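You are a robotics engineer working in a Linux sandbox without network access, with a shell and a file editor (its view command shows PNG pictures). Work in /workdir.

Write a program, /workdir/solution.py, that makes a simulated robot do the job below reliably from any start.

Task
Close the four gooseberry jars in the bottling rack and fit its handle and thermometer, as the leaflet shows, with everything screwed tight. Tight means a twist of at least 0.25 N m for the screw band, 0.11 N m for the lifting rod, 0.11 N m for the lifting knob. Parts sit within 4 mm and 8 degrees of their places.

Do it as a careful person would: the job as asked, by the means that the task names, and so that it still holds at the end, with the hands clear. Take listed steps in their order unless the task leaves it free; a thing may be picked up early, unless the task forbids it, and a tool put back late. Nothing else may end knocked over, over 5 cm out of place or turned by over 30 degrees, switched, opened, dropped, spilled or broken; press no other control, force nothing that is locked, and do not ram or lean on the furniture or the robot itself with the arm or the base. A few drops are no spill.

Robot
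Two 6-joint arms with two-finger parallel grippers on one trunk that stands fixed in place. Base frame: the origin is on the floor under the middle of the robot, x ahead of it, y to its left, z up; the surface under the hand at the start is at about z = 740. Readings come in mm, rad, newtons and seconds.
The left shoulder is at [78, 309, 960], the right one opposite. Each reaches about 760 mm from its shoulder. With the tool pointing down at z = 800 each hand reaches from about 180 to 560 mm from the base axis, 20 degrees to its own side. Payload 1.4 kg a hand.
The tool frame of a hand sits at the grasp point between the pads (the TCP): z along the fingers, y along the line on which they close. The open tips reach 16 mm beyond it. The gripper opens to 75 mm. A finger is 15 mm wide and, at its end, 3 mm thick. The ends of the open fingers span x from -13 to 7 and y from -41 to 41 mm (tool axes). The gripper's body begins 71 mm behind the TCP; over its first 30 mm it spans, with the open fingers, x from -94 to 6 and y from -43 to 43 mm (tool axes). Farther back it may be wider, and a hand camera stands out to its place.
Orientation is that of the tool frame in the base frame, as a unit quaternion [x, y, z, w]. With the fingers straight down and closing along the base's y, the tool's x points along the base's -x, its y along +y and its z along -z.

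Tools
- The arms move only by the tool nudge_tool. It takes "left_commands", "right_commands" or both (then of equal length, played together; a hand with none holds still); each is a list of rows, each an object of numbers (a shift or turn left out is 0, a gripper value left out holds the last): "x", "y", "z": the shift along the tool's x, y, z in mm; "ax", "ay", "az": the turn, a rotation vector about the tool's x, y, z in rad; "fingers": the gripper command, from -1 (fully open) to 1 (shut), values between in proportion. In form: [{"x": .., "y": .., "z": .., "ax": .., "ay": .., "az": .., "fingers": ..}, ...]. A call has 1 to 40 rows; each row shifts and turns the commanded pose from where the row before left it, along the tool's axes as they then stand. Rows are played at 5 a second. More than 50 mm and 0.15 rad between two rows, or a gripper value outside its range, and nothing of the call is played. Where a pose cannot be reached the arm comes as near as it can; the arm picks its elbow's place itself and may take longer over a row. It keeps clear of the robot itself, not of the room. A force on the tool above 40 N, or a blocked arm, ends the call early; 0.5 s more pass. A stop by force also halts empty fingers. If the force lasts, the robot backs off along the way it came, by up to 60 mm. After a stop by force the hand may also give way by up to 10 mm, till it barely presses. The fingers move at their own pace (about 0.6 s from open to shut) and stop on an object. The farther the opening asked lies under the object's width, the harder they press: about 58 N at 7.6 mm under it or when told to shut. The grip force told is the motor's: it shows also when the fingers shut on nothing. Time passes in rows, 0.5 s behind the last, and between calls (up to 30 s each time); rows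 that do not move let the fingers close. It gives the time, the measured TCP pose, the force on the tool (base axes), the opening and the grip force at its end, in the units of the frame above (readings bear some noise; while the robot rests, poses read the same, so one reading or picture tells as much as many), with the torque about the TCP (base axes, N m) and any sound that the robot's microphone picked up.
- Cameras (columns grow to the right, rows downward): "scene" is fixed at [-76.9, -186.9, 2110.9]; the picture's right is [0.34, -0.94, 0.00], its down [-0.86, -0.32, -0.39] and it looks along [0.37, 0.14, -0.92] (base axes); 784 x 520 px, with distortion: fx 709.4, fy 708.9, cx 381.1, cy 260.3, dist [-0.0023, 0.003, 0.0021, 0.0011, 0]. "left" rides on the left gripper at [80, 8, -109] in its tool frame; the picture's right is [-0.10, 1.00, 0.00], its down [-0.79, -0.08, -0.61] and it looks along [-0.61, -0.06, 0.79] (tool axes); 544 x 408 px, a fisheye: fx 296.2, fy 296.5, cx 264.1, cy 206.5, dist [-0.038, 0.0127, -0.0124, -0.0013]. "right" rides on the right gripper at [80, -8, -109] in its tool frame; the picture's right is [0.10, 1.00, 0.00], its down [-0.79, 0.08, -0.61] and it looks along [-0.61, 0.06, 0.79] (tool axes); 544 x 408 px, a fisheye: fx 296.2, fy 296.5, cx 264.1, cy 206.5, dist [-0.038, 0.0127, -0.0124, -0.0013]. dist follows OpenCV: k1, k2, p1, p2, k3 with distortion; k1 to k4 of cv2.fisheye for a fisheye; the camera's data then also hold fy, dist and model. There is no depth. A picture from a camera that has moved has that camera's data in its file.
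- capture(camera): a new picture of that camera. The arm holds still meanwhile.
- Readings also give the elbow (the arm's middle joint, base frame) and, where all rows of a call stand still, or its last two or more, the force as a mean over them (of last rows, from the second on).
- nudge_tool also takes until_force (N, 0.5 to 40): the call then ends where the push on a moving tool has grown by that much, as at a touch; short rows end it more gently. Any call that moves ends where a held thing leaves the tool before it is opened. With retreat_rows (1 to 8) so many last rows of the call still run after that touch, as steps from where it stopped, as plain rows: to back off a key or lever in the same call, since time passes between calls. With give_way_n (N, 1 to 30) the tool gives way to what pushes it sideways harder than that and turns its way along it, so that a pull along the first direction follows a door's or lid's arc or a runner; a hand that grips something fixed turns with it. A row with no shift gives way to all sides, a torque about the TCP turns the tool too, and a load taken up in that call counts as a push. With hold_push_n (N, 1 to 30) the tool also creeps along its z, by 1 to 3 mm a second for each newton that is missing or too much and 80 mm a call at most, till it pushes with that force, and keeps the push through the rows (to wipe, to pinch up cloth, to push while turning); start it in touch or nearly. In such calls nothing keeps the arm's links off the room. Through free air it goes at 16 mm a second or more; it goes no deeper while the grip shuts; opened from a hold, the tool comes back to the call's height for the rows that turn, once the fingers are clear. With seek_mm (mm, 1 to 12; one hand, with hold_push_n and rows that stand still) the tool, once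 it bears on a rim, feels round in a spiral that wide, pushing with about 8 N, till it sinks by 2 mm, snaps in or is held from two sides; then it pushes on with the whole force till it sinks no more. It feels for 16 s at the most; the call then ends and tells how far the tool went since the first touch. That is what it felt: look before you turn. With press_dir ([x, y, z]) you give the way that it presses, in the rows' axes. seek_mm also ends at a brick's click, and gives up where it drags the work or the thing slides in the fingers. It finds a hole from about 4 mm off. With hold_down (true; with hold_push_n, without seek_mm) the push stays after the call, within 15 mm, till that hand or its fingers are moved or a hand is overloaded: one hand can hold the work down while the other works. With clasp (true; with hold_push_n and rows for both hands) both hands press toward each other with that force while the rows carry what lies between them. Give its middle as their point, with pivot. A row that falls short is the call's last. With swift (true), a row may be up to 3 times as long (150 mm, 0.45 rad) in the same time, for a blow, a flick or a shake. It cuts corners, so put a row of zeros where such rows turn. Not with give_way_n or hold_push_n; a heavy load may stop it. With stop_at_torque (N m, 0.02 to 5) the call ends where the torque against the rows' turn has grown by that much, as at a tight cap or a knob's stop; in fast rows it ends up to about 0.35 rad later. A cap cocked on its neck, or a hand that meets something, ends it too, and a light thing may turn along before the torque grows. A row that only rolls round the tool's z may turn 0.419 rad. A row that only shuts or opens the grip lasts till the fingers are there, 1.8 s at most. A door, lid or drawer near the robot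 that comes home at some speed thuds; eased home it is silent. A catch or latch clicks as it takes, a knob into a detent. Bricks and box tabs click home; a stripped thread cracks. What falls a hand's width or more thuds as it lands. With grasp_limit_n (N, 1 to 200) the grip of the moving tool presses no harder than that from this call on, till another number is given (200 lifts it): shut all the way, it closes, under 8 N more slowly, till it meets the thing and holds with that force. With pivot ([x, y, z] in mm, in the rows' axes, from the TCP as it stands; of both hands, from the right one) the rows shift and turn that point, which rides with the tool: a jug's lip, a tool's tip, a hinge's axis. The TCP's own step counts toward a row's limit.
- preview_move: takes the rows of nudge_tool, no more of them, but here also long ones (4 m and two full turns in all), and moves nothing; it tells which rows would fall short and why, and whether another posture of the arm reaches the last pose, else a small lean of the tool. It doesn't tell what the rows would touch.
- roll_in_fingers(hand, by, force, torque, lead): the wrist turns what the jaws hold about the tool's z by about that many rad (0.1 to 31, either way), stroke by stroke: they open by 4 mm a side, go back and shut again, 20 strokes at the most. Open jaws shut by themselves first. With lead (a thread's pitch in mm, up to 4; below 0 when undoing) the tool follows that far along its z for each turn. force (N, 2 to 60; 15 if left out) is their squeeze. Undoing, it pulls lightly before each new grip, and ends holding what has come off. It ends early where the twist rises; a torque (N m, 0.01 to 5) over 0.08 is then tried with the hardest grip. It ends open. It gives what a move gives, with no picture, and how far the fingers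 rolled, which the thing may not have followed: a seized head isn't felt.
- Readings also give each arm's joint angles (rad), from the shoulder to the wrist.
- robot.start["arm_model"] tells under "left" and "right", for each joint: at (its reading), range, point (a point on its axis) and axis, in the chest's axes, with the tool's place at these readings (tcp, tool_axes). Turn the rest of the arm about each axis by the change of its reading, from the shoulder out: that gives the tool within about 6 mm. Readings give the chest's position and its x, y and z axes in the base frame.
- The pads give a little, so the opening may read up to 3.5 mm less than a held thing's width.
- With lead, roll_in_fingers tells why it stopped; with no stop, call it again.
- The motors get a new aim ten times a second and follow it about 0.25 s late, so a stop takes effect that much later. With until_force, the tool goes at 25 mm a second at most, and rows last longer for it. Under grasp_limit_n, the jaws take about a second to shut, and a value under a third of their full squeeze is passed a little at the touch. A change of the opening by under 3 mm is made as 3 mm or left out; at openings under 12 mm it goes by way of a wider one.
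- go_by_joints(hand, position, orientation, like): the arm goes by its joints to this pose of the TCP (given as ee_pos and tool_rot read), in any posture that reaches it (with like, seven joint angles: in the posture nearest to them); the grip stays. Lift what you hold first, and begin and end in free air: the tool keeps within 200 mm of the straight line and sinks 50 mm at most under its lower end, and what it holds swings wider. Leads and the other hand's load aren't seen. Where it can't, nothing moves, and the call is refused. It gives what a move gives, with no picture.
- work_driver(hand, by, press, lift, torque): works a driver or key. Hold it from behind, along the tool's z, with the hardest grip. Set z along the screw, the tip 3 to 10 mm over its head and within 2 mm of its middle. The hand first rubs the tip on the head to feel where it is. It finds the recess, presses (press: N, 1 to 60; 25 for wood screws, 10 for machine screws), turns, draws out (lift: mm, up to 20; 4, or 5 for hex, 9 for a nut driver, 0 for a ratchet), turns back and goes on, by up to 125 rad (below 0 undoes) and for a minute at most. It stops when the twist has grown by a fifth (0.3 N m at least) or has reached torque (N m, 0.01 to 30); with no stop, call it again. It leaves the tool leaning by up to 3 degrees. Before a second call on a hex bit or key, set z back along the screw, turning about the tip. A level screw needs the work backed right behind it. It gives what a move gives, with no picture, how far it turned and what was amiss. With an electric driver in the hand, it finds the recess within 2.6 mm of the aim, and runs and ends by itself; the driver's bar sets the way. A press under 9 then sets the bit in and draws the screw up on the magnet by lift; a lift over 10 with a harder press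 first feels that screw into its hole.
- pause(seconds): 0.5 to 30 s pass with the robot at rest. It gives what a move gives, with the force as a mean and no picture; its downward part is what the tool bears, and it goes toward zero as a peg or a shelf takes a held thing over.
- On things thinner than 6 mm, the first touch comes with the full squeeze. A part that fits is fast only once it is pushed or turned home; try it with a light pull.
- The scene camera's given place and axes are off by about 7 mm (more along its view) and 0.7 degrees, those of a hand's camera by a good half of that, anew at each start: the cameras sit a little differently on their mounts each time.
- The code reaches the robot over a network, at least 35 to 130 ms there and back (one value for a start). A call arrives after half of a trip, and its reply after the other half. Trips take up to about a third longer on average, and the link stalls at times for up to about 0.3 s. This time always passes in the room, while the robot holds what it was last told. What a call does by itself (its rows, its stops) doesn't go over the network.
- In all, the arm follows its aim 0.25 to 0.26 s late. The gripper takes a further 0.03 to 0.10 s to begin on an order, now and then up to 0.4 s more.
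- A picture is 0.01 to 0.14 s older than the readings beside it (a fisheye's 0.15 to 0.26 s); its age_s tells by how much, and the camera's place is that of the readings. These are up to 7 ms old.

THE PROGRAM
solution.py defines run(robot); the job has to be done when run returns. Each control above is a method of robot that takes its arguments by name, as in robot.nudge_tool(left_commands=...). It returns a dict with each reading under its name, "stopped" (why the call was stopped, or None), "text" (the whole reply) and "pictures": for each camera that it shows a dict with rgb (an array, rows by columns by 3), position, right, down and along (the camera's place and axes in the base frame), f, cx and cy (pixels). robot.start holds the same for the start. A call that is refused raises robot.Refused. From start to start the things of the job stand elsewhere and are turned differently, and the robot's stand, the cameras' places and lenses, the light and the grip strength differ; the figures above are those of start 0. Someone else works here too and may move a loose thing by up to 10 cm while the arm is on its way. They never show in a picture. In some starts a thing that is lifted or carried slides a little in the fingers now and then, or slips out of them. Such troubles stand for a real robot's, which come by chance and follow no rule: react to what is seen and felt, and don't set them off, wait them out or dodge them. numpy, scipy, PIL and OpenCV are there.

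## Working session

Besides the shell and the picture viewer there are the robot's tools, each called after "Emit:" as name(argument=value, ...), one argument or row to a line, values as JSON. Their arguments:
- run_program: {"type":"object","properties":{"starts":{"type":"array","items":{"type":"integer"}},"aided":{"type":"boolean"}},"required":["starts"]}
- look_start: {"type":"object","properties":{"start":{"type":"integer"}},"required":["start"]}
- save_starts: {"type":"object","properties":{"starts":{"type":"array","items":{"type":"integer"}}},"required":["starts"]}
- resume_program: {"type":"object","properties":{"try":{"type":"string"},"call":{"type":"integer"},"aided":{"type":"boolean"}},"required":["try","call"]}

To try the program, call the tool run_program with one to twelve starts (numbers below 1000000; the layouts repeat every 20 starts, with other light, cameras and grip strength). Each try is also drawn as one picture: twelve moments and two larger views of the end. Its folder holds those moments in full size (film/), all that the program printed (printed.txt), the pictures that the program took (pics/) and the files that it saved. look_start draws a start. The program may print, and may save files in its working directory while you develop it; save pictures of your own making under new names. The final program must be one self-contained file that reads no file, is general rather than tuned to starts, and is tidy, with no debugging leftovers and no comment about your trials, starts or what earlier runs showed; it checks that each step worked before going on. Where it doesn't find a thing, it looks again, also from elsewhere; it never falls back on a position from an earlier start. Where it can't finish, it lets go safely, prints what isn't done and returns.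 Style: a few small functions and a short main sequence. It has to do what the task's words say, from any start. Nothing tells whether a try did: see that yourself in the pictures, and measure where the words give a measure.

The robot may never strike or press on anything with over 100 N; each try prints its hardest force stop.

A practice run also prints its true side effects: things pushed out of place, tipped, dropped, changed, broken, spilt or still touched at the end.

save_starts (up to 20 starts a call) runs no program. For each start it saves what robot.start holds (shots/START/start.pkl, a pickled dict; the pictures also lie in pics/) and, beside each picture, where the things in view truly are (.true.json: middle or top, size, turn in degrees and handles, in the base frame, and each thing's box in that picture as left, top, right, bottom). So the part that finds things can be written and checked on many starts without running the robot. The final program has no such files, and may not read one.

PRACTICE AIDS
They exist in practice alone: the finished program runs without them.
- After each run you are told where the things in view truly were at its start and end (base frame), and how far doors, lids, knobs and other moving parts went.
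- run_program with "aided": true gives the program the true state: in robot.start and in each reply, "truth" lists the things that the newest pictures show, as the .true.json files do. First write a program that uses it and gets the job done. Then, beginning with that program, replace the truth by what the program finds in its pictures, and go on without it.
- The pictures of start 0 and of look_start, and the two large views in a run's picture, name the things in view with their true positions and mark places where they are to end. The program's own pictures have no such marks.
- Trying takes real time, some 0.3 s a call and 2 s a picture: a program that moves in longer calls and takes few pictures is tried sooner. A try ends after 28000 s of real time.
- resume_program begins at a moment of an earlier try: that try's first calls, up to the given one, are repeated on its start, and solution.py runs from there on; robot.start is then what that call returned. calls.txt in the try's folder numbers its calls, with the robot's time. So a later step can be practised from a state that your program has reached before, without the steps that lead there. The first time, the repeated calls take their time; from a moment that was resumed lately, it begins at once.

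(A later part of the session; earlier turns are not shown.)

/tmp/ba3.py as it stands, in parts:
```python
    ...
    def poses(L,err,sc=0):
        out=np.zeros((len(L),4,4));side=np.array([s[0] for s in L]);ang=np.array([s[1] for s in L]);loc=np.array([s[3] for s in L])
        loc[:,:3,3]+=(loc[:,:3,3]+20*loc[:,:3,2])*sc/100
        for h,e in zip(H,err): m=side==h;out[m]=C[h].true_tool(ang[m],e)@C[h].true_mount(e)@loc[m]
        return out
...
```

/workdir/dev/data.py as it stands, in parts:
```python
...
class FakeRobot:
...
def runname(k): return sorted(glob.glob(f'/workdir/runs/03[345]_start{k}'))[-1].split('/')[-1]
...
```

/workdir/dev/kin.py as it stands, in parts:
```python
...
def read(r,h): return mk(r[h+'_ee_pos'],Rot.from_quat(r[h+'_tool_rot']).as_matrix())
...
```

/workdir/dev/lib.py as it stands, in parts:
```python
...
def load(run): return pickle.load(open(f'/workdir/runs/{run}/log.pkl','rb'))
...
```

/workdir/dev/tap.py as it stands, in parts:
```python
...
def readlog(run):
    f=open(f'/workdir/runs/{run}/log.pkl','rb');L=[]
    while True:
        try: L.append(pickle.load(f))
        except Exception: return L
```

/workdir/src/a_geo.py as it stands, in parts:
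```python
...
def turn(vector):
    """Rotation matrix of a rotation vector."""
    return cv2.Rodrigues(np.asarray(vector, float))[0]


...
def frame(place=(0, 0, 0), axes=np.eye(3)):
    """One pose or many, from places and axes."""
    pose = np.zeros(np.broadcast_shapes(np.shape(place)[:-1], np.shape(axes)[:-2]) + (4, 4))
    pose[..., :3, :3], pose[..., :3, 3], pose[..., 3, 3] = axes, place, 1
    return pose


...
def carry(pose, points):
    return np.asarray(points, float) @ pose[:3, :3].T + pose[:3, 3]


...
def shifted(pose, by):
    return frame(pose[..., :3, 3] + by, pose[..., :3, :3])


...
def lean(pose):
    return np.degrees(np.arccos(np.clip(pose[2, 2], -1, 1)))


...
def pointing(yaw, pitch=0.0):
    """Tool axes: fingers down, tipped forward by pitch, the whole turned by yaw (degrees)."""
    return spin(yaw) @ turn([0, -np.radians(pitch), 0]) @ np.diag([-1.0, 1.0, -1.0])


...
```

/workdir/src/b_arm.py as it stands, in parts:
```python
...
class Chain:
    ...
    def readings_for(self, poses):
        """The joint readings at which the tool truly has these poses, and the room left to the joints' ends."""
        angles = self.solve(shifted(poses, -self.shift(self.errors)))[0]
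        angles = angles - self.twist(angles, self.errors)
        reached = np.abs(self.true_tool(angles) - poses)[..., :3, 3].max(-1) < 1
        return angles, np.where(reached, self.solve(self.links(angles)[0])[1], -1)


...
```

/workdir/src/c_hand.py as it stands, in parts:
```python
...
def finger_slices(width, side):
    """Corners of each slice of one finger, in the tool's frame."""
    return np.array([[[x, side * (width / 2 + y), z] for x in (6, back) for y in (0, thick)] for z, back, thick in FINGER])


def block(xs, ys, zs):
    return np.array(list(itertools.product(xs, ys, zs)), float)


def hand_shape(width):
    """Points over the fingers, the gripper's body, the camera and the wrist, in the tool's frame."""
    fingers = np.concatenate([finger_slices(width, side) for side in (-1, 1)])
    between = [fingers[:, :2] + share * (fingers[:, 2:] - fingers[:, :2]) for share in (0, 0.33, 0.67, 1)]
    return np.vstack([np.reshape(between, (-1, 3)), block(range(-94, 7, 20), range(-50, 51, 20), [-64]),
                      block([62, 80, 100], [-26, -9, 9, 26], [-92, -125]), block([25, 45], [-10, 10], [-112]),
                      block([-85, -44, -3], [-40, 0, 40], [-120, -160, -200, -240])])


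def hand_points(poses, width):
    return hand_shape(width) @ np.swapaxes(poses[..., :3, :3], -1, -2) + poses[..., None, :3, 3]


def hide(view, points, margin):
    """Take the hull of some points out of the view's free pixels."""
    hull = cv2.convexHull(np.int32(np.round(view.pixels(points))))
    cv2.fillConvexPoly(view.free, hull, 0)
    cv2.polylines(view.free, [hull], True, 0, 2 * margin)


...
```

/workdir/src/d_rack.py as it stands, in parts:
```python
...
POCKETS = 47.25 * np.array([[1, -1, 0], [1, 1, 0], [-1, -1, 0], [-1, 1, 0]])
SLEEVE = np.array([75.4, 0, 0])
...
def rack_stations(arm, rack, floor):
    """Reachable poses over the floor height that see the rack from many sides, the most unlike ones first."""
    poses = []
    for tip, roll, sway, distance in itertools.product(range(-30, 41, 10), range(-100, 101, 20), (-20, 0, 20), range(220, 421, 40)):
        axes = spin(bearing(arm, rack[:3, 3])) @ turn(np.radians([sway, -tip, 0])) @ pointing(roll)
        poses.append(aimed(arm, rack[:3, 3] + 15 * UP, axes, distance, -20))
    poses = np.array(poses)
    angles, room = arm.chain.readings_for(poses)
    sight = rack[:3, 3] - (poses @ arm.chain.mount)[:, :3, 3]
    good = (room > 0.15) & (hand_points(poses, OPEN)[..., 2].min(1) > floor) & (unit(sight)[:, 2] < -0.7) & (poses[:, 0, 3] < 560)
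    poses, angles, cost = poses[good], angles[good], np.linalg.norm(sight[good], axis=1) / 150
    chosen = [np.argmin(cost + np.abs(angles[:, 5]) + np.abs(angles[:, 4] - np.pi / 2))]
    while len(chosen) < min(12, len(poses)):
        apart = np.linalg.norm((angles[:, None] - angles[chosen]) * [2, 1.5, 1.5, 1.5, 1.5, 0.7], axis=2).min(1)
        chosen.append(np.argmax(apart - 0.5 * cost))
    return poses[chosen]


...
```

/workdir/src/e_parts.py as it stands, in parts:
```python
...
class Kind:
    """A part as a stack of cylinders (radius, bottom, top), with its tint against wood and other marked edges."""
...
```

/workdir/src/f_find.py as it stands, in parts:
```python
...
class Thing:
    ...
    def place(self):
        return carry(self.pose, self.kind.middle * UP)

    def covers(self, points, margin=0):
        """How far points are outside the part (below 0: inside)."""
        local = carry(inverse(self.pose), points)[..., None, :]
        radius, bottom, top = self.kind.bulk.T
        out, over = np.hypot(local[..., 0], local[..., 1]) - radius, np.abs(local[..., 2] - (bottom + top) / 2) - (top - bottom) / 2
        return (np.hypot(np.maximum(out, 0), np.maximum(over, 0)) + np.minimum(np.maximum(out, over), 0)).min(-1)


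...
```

```bash
cd /workdir; python - <<'E'
import re
p='src/c_hand.py';s=open(p).read()
a=s.index('def hand_shape');b=s.index('def hide(view')
s=s[:a]+'''def hand_shape(width):
    """Points over the fingers, the gripper's body, the camera and the wrist, in the tool's frame."""
    fingers = np.concatenate([finger_slices(width, side) for side in (-1, 1)]).reshape(-1, 2, 2, 3)
    between = [fingers[:, 0] + share * (fingers[:, 1] - fingers[:, 0]) for share in np.linspace(0, 1, 5)]
    camera = block(*[(-15, 0, 15)] * 3) @ turn([0, -0.66, 0]).T + [80, 0, -109]
    return np.vstack([np.reshape(between, (-1, 3)), block(range(-94, 7, 20), range(-50, 51, 20), [-64]),
                      camera + [0, 8, 0], camera - [0, 8, 0], block([25, 45], [-10, 10], [-112]),
                      block([-90, -44, 0], [-42, 0, 42], [-90, -120, -160, -200, -240])])


def hand_points(poses, shape):
    return shape @ np.swapaxes(poses[..., :3, :3], -1, -2) + poses[..., None, :3, 3]


'''+s[b:]
open(p,'w').write(s)
p='src/d_rack.py';s=open(p).read()
s=s.replace("hand_points(poses, OPEN)","hand_points(poses, hand_shape(OPEN))");open(p,'w').write(s)
E
cat > src/g_plan.py <<'E'


# ---------------------------------------------------------------- grasps and free ways

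PAD = (1, 0, 11)
BOARD = TABLE + 10


class Hold:
    """A way to grip a part: the point of its axis at a height comes to lie at a point of the tool (pad)."""

    def __init__(self, height, width, force, opening, pitches=range(-20, 61, 5), pad=PAD, step=10):
        self.height, self.width, self.force, self.opening, self.pad = height, width, force, opening, np.array(pad, float)
        self.pitches, self.yaws = np.array(pitches), np.arange(0, 360, step)
        axes = np.array([[pointing(yaw, pitch) for yaw in self.yaws] for pitch in pitches])
        self.grasps = frame(height * UP - axes @ self.pad, axes)


STEEP = range(120, 201, 10)
ACROSS = Hold(2, 43.9, 9, 56, pad=(-2, 0, 7))
HOLDS = {  # the first one serves to fit the part
    JAR: [Hold(33, 51.7, 30, 72, step=60), Hold(60, 43.2, 200, 66, range(-60, 71, 10))],
    RING: [Hold(0.5, 5.4, 10, 22, pad=(3, -19.3, 15))],
    LID: [Hold(18.5, 23.5, 20, 37), Hold(1, 25, 20, 38, STEEP)],
    BAND: [Hold(15, 51, 25, 70), Hold(5, 51, 25, 70, STEEP)],
    THERMOMETER: [Hold(131, 16.5, 30, 34), Hold(85, 12.6, 30, 30, range(-90, 91, 10))],
    ROD: [Hold(96, 19.5, 30, 38), Hold(60, 11.6, 30, 30, range(-90, 91, 10))],
    KNOB: [Hold(18.5, 36.7, 25, 56), Hold(5, 20.7, 30, 38, range(100, 201, 10))]}


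def clearance(poses, shape, things):
    """How far a shape (points in the tool's frame) keeps from things and from the boards in each pose, up to 40 mm."""
    points = hand_points(poses, shape)
    gaps = np.minimum(points[..., 2] - np.where(shape[:, 2] > -5, TABLE - 6, BOARD), 40)
    for thing in things:
        hull = carry(thing.pose, thing.kind.hull)
        near = ((points > hull.min(0) - 40) & (points < hull.max(0) + 40)).all(-1)
        gaps[near] = np.minimum(gaps[near], thing.covers(points[near]))
    return (gaps - 3 * (shape[:, 2] < -30)).min(-1)


def strain(arm, poses, width, things, rise=0, spare=12):
    """How awkward tool poses are: near the joints' ends, near things, or leaning; inf where they will not do."""
    angles, room = arm.chain.readings_for(poses)
    room = np.minimum(room, arm.chain.readings_for(shifted(poses, rise * UP))[1] + 0.02) if rise else room
    clear = np.zeros(room.shape)
    clear[room > 0.03] = clearance(poses[room > 0.03], hand_shape(width), things)
    cost = (6 * np.maximum(0.4 - room, 0) + 3 * np.maximum(1 - clear / spare, 0) ** 2 + 2 * np.arccos(-poses[..., 2, 2].clip(-1, 1)) ** 2
            + 0.3 * angles[..., 5] ** 2 + 0.5 * (angles[..., 4] - np.pi / 2) ** 2)
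    return np.where(clear > spare / 6, cost, np.inf)


class Leg:
    """The best way for an arm to take a part from one pose to another in a hold."""

    def __init__(self, arm, hold, end, takes, puts):
        self.arm, self.hold, self.end = arm, hold, end
        costs = takes.min(1) + puts.min(1)
        self.pitch = costs.argmin()
        self.cost, self.grasp = costs.min(), hold.grasps[self.pitch, takes[self.pitch].argmin()]
E
cat > dev/plan0.py <<'E'
import sys;sys.path.insert(0,'/workdir/dev')
from data import *
KD={k.name:k for k in KINDS}
POCKET=Kind('pocket',[(33,0,28)],middle=14);TUBE=Kind('sleeve',[(11,0,50)],middle=25);STUD=Kind('stud',[(8,0,17),(4,17,31)],middle=25);PUCK=Kind('puck',[(19.5,-12,0),(16,0,4)],middle=0)
Z={JAR:8,RING:78,LID:73,BAND:72,THERMOMETER:8,ROD:23,KNOB:132};RISE={JAR:26,RING:12,LID:14,BAND:18,THERMOMETER:48,ROD:14,KNOB:14}
for k in map(int,sys.argv[1:]):
    start=readlog(runname(k))[0]['reply'];rack,par=pickle.load(open(f'/workdir/dev/cache/cal{k}.pkl','rb'))
    A=[Arm(FakeRobot(start),h) for h in('left','right')]
    for a in A: a.chain.seat,a.chain.errors=par[a.side]
    loose=[Thing(KD[n],p) for n,p in pickle.load(open(f'/workdir/dev/cache/things{k}.pkl','rb'))]
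    fixed=[Thing(POCKET,rack@frame(p)) for p in POCKETS]+[Thing(TUBE,rack@frame(SLEEVE))]+[Thing(HOLDER,t.pose) for t in loose if t.kind is THERMOMETER]
    out=[];t0=time.time()
    for kd in (JAR,RING,LID,BAND,THERMOMETER,ROD,KNOB):
        o=kd.name[:3]+':'
        for p in POCKETS if kd.count>1 else [SLEEVE if kd is THERMOMETER else 0*UP]:
            end=rack@frame(p+Z[kd]*UP);hold=HOLDS[kd][0];legs=[]
            for a in A:
                obs=[x for x in loose+fixed if np.hypot(*(x.place-end[:3,3])[:2])>10]
                puts=strain(a,end@hold.grasps,hold.opening,obs,RISE[kd])
                for t in loose:
                    if t.kind is kd:
                        P=shifted(t.pose,-12*UP) if kd is RING else t.pose
                        takes=strain(a,P@hold.grasps,hold.opening,[x for x in loose+fixed if np.hypot(*(x.place-t.place)[:2])>10],35 if kd is THERMOMETER else 10)
                        legs.append((Leg(a,hold,end,takes,puts),t,takes.min(),puts.min()))
            l,t,_,_=min(legs,key=lambda l:l[0].cost)
            o+=f" {l.arm.side[0]}{hold.pitches[l.pitch]}/{l.cost:.1f}" if l.cost<99 else f" !!({t.place[0]:.0f},{t.place[1]:.0f},{lean(t.pose):.0f} take{min(x[2] for x in legs if x[1] is t):.1f} put{min(x[3] for x in legs):.1f})"
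            loose.remove(t);fixed.append(Thing(kd,end))
        out.append(o)
    print(k,rack[:2,3].round(),' | '.join(out),round(time.time()-t0),flush=True)
E
(python dev/plan0.py 0 1 2 3 4 5 6 7 8 9 > /tmp/a.txt &  python dev/plan0.py 10 11 12 13 14 15 16 18 19 > /tmp/b.txt; wait); cat /tmp/a.txt /tmp/b.txt
```

```text
0 [440. -81.] jar: r5/0.2 r15/0.5 r0/0.1 r20/0.5 | rin: r10/0.1 r15/0.3 l20/0.5 l10/0.1 | lid: r10/0.2 r15/0.4 l20/0.5 l10/0.2 | ban: r10/0.1 r15/0.2 r0/0.0 r5/0.0 | the: l40/2.0 | rod: l25/0.8 | kno: l25/0.9 7
1 [434. -62.] jar: r5/0.1 r15/0.5 r0/0.1 r25/0.8 | rin: r10/0.1 r15/0.3 l15/0.3 l5/0.0 | lid: l30/1.0 l20/0.4 l15/0.3 l10/0.2 | ban: r10/0.1 r15/0.4 r0/0.0 r10/0.1 | the: l35/1.5 | rod: l20/0.5 | kno: l20/0.4 7
2 [ 493. -178.] jar: r15/0.8 r10/0.3 r25/0.9 !!(595,-267,89 takeinf put0.1) | rin: r5/0.1 r10/0.2 r20/0.5 l35/1.5 | lid: r15/0.3 r30/1.1 l40/1.9 l25/2.1 | ban: r10/0.1 r15/0.2 r0/0.0 r30/1.0 | the: l60/4.3 | rod: r30/1.1 | kno: r10/0.1 6
3 [ 470. -124.] jar: r5/0.2 r10/0.4 r0/0.1 r0/0.2 | rin: r10/0.1 r15/0.3 r15/0.4 l20/0.5 | lid: r20/0.7 l30/1.0 l30/1.3 l15/0.5 | ban: r10/0.1 r15/0.2 r5/0.0 r15/0.2 | the: l50/3.1 | rod: l30/1.2 | kno: r25/1.1 6
4 [410.  46.] jar: r10/0.2 l15/0.5 r5/0.1 r25/1.1 | rin: l5/0.0 l0/0.0 l0/0.0 l0/0.0 | lid: l5/0.0 l0/0.0 l0/0.0 l5/0.0 | ban: l5/0.0 r25/0.7 r5/0.0 r15/0.2 | the: l15/0.3 | rod: l0/0.0 | kno: l5/0.1 7
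5 [ 461. -135.] jar: r5/0.3 r10/0.4 r0/0.1 r30/1.2 | rin: r5/0.1 r10/0.1 r20/0.5 l25/0.7 | lid: r20/0.6 r30/1.0 l35/1.6 r35/1.7 | ban: r10/0.1 r15/0.2 r0/0.0 r0/0.0 | the: l50/3.1 | rod: r35/1.5 | kno: l35/1.4 6
6 [476. 143.] jar: l10/0.4 l20/0.9 r20/0.5 l35/1.5 | rin: l10/0.1 l10/0.1 l0/0.0 l5/0.0 | lid: l15/0.2 l10/0.2 l0/0.1 l-10/1.1 | ban: l15/0.3 l20/0.5 r20/0.4 r35/1.4 | the: l25/0.7 | rod: l10/0.1 | kno: !!(585,597,178 takeinf put0.1) 6
7 [508.  58.] jar: l25/1.2 l15/0.4 r30/1.2 !!(734,-167,80 takeinf put0.1) | rin: l25/0.7 l15/0.3 l10/0.1 l15/0.4 | lid: l25/0.8 l15/0.3 l20/0.7 l30/1.3 | ban: l25/0.8 r45/2.3 r15/0.2 r25/0.7 | the: l30/1.0 | rod: l15/0.3 | kno: l15/0.4 5
8 [431. -98.] jar: r0/0.2 r10/0.4 r0/0.1 r25/0.6 | rin: r5/0.0 r10/0.1 r15/0.3 l10/0.1 | lid: r30/1.1 l20/0.5 l20/0.7 l-10/1.6 | ban: r5/0.0 r10/0.1 r0/0.0 r5/0.0 | the: l40/2.0 | rod: l20/0.7 | kno: l25/0.8 7
9 [438.  58.] jar: r10/0.2 r25/1.2 r30/1.1 r40/1.4 | rin: l10/0.2 l10/0.1 l0/0.0 l0/0.0 | lid: l15/0.2 l10/0.1 l10/0.1 l15/0.4 | ban: r15/0.2 r30/1.0 r5/0.0 r20/0.4 | the: l20/0.7 | rod: l10/0.1 | kno: l10/0.1 6
10 [445. -33.] jar: r0/0.1 r15/0.5 r25/0.9 r30/0.9 | rin: r5/0.1 l10/0.2 l10/0.1 l10/0.1 | lid: l25/0.8 l15/0.3 l10/0.2 l30/1.1 | ban: r5/0.0 r15/0.2 r0/0.0 r5/0.0 | the: l30/1.1 | rod: l15/0.3 | kno: !!(637,280,88 takeinf put0.1) 6
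11 [516. -71.] jar: r20/0.7 r25/1.1 r0/0.1 r45/3.0 | rin: r15/0.4 r25/0.7 l30/1.1 l25/0.8 | lid: r30/1.1 l30/1.1 l30/1.2 l15/0.4 | ban: r20/0.4 r25/0.7 r20/0.5 r30/1.1 | the: l45/2.7 | rod: l30/1.1 | kno: !!(502,374,177 takeinf put0.2) 5
12 [424. -98.] jar: r0/0.1 r5/0.1 r5/0.2 r25/0.5 | rin: r5/0.0 r10/0.1 l20/0.5 l5/0.0 | lid: r25/0.8 l20/0.4 l20/0.5 l10/0.3 | ban: r5/0.0 r10/0.1 r5/0.0 l10/0.1 | the: l35/1.5 | rod: l20/0.5 | kno: !!(282,392,179 takeinf put0.1) 7
13 [455. -54.] jar: r5/0.1 l20/0.5 r10/0.2 r20/0.6 | rin: r5/0.1 r20/0.4 l15/0.3 l10/0.1 | lid: r30/1.2 l20/0.5 l20/0.5 l5/0.0 | ban: r10/0.1 r15/0.2 r0/0.0 r5/0.1 | the: l35/1.4 | rod: l20/0.5 | kno: l25/0.9 6
14 [ 535. -173.] jar: r15/0.6 r20/0.9 r0/0.0 r20/0.6 | rin: r10/0.2 r15/0.5 r15/0.3 r35/1.5 | lid: r20/0.7 r25/0.8 r55/2.4 l35/1.6 | ban: r15/0.2 r20/0.4 r0/0.0 r25/0.7 | the: r60/4.3 | rod: r30/1.1 | kno: r15/0.3 5
15 [517.  62.] jar: r25/0.8 l25/1.0 r10/0.1 r55/5.0 | rin: l25/0.7 l20/0.5 l10/0.1 l5/0.0 | lid: l25/0.9 l20/0.6 l30/1.2 l35/1.3 | ban: r25/0.9 r40/2.2 r15/0.2 r30/1.0 | the: l35/1.5 | rod: l15/0.3 | kno: l20/0.9 6
16 [ 510. -195.] jar: r5/0.3 r10/0.4 r0/0.1 r35/1.5 | rin: r10/0.1 r10/0.1 r15/0.3 r30/1.1 | lid: r15/0.3 r25/0.8 r40/2.8 l30/1.1 | ban: r10/0.1 r15/0.2 r30/0.9 r45/2.4 | the: r60/4.3 | rod: r30/1.1 | kno: !!(334,-109,174 takeinf put0.1) 5
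18 [466. -27.] jar: r10/0.3 l15/0.7 r25/0.9 r35/1.1 | rin: r10/0.3 l15/0.2 l15/0.3 l10/0.1 | lid: l30/1.0 l20/0.5 l15/0.3 l30/1.1 | ban: r15/0.2 r25/0.7 r5/0.0 r10/0.2 | the: l35/1.4 | rod: l20/0.5 | kno: l20/0.6 6
19 [469.  59.] jar: r20/0.6 l5/0.2 r15/0.3 r45/2.3 | rin: l15/0.3 l10/0.1 l5/0.0 l0/0.0 | lid: l20/0.5 l10/0.1 l5/0.1 l0/0.1 | ban: r25/0.7 r35/1.4 r10/0.1 r25/0.7 | the: l25/0.7 | rod: l10/0.1 | kno: l15/0.3 6
```

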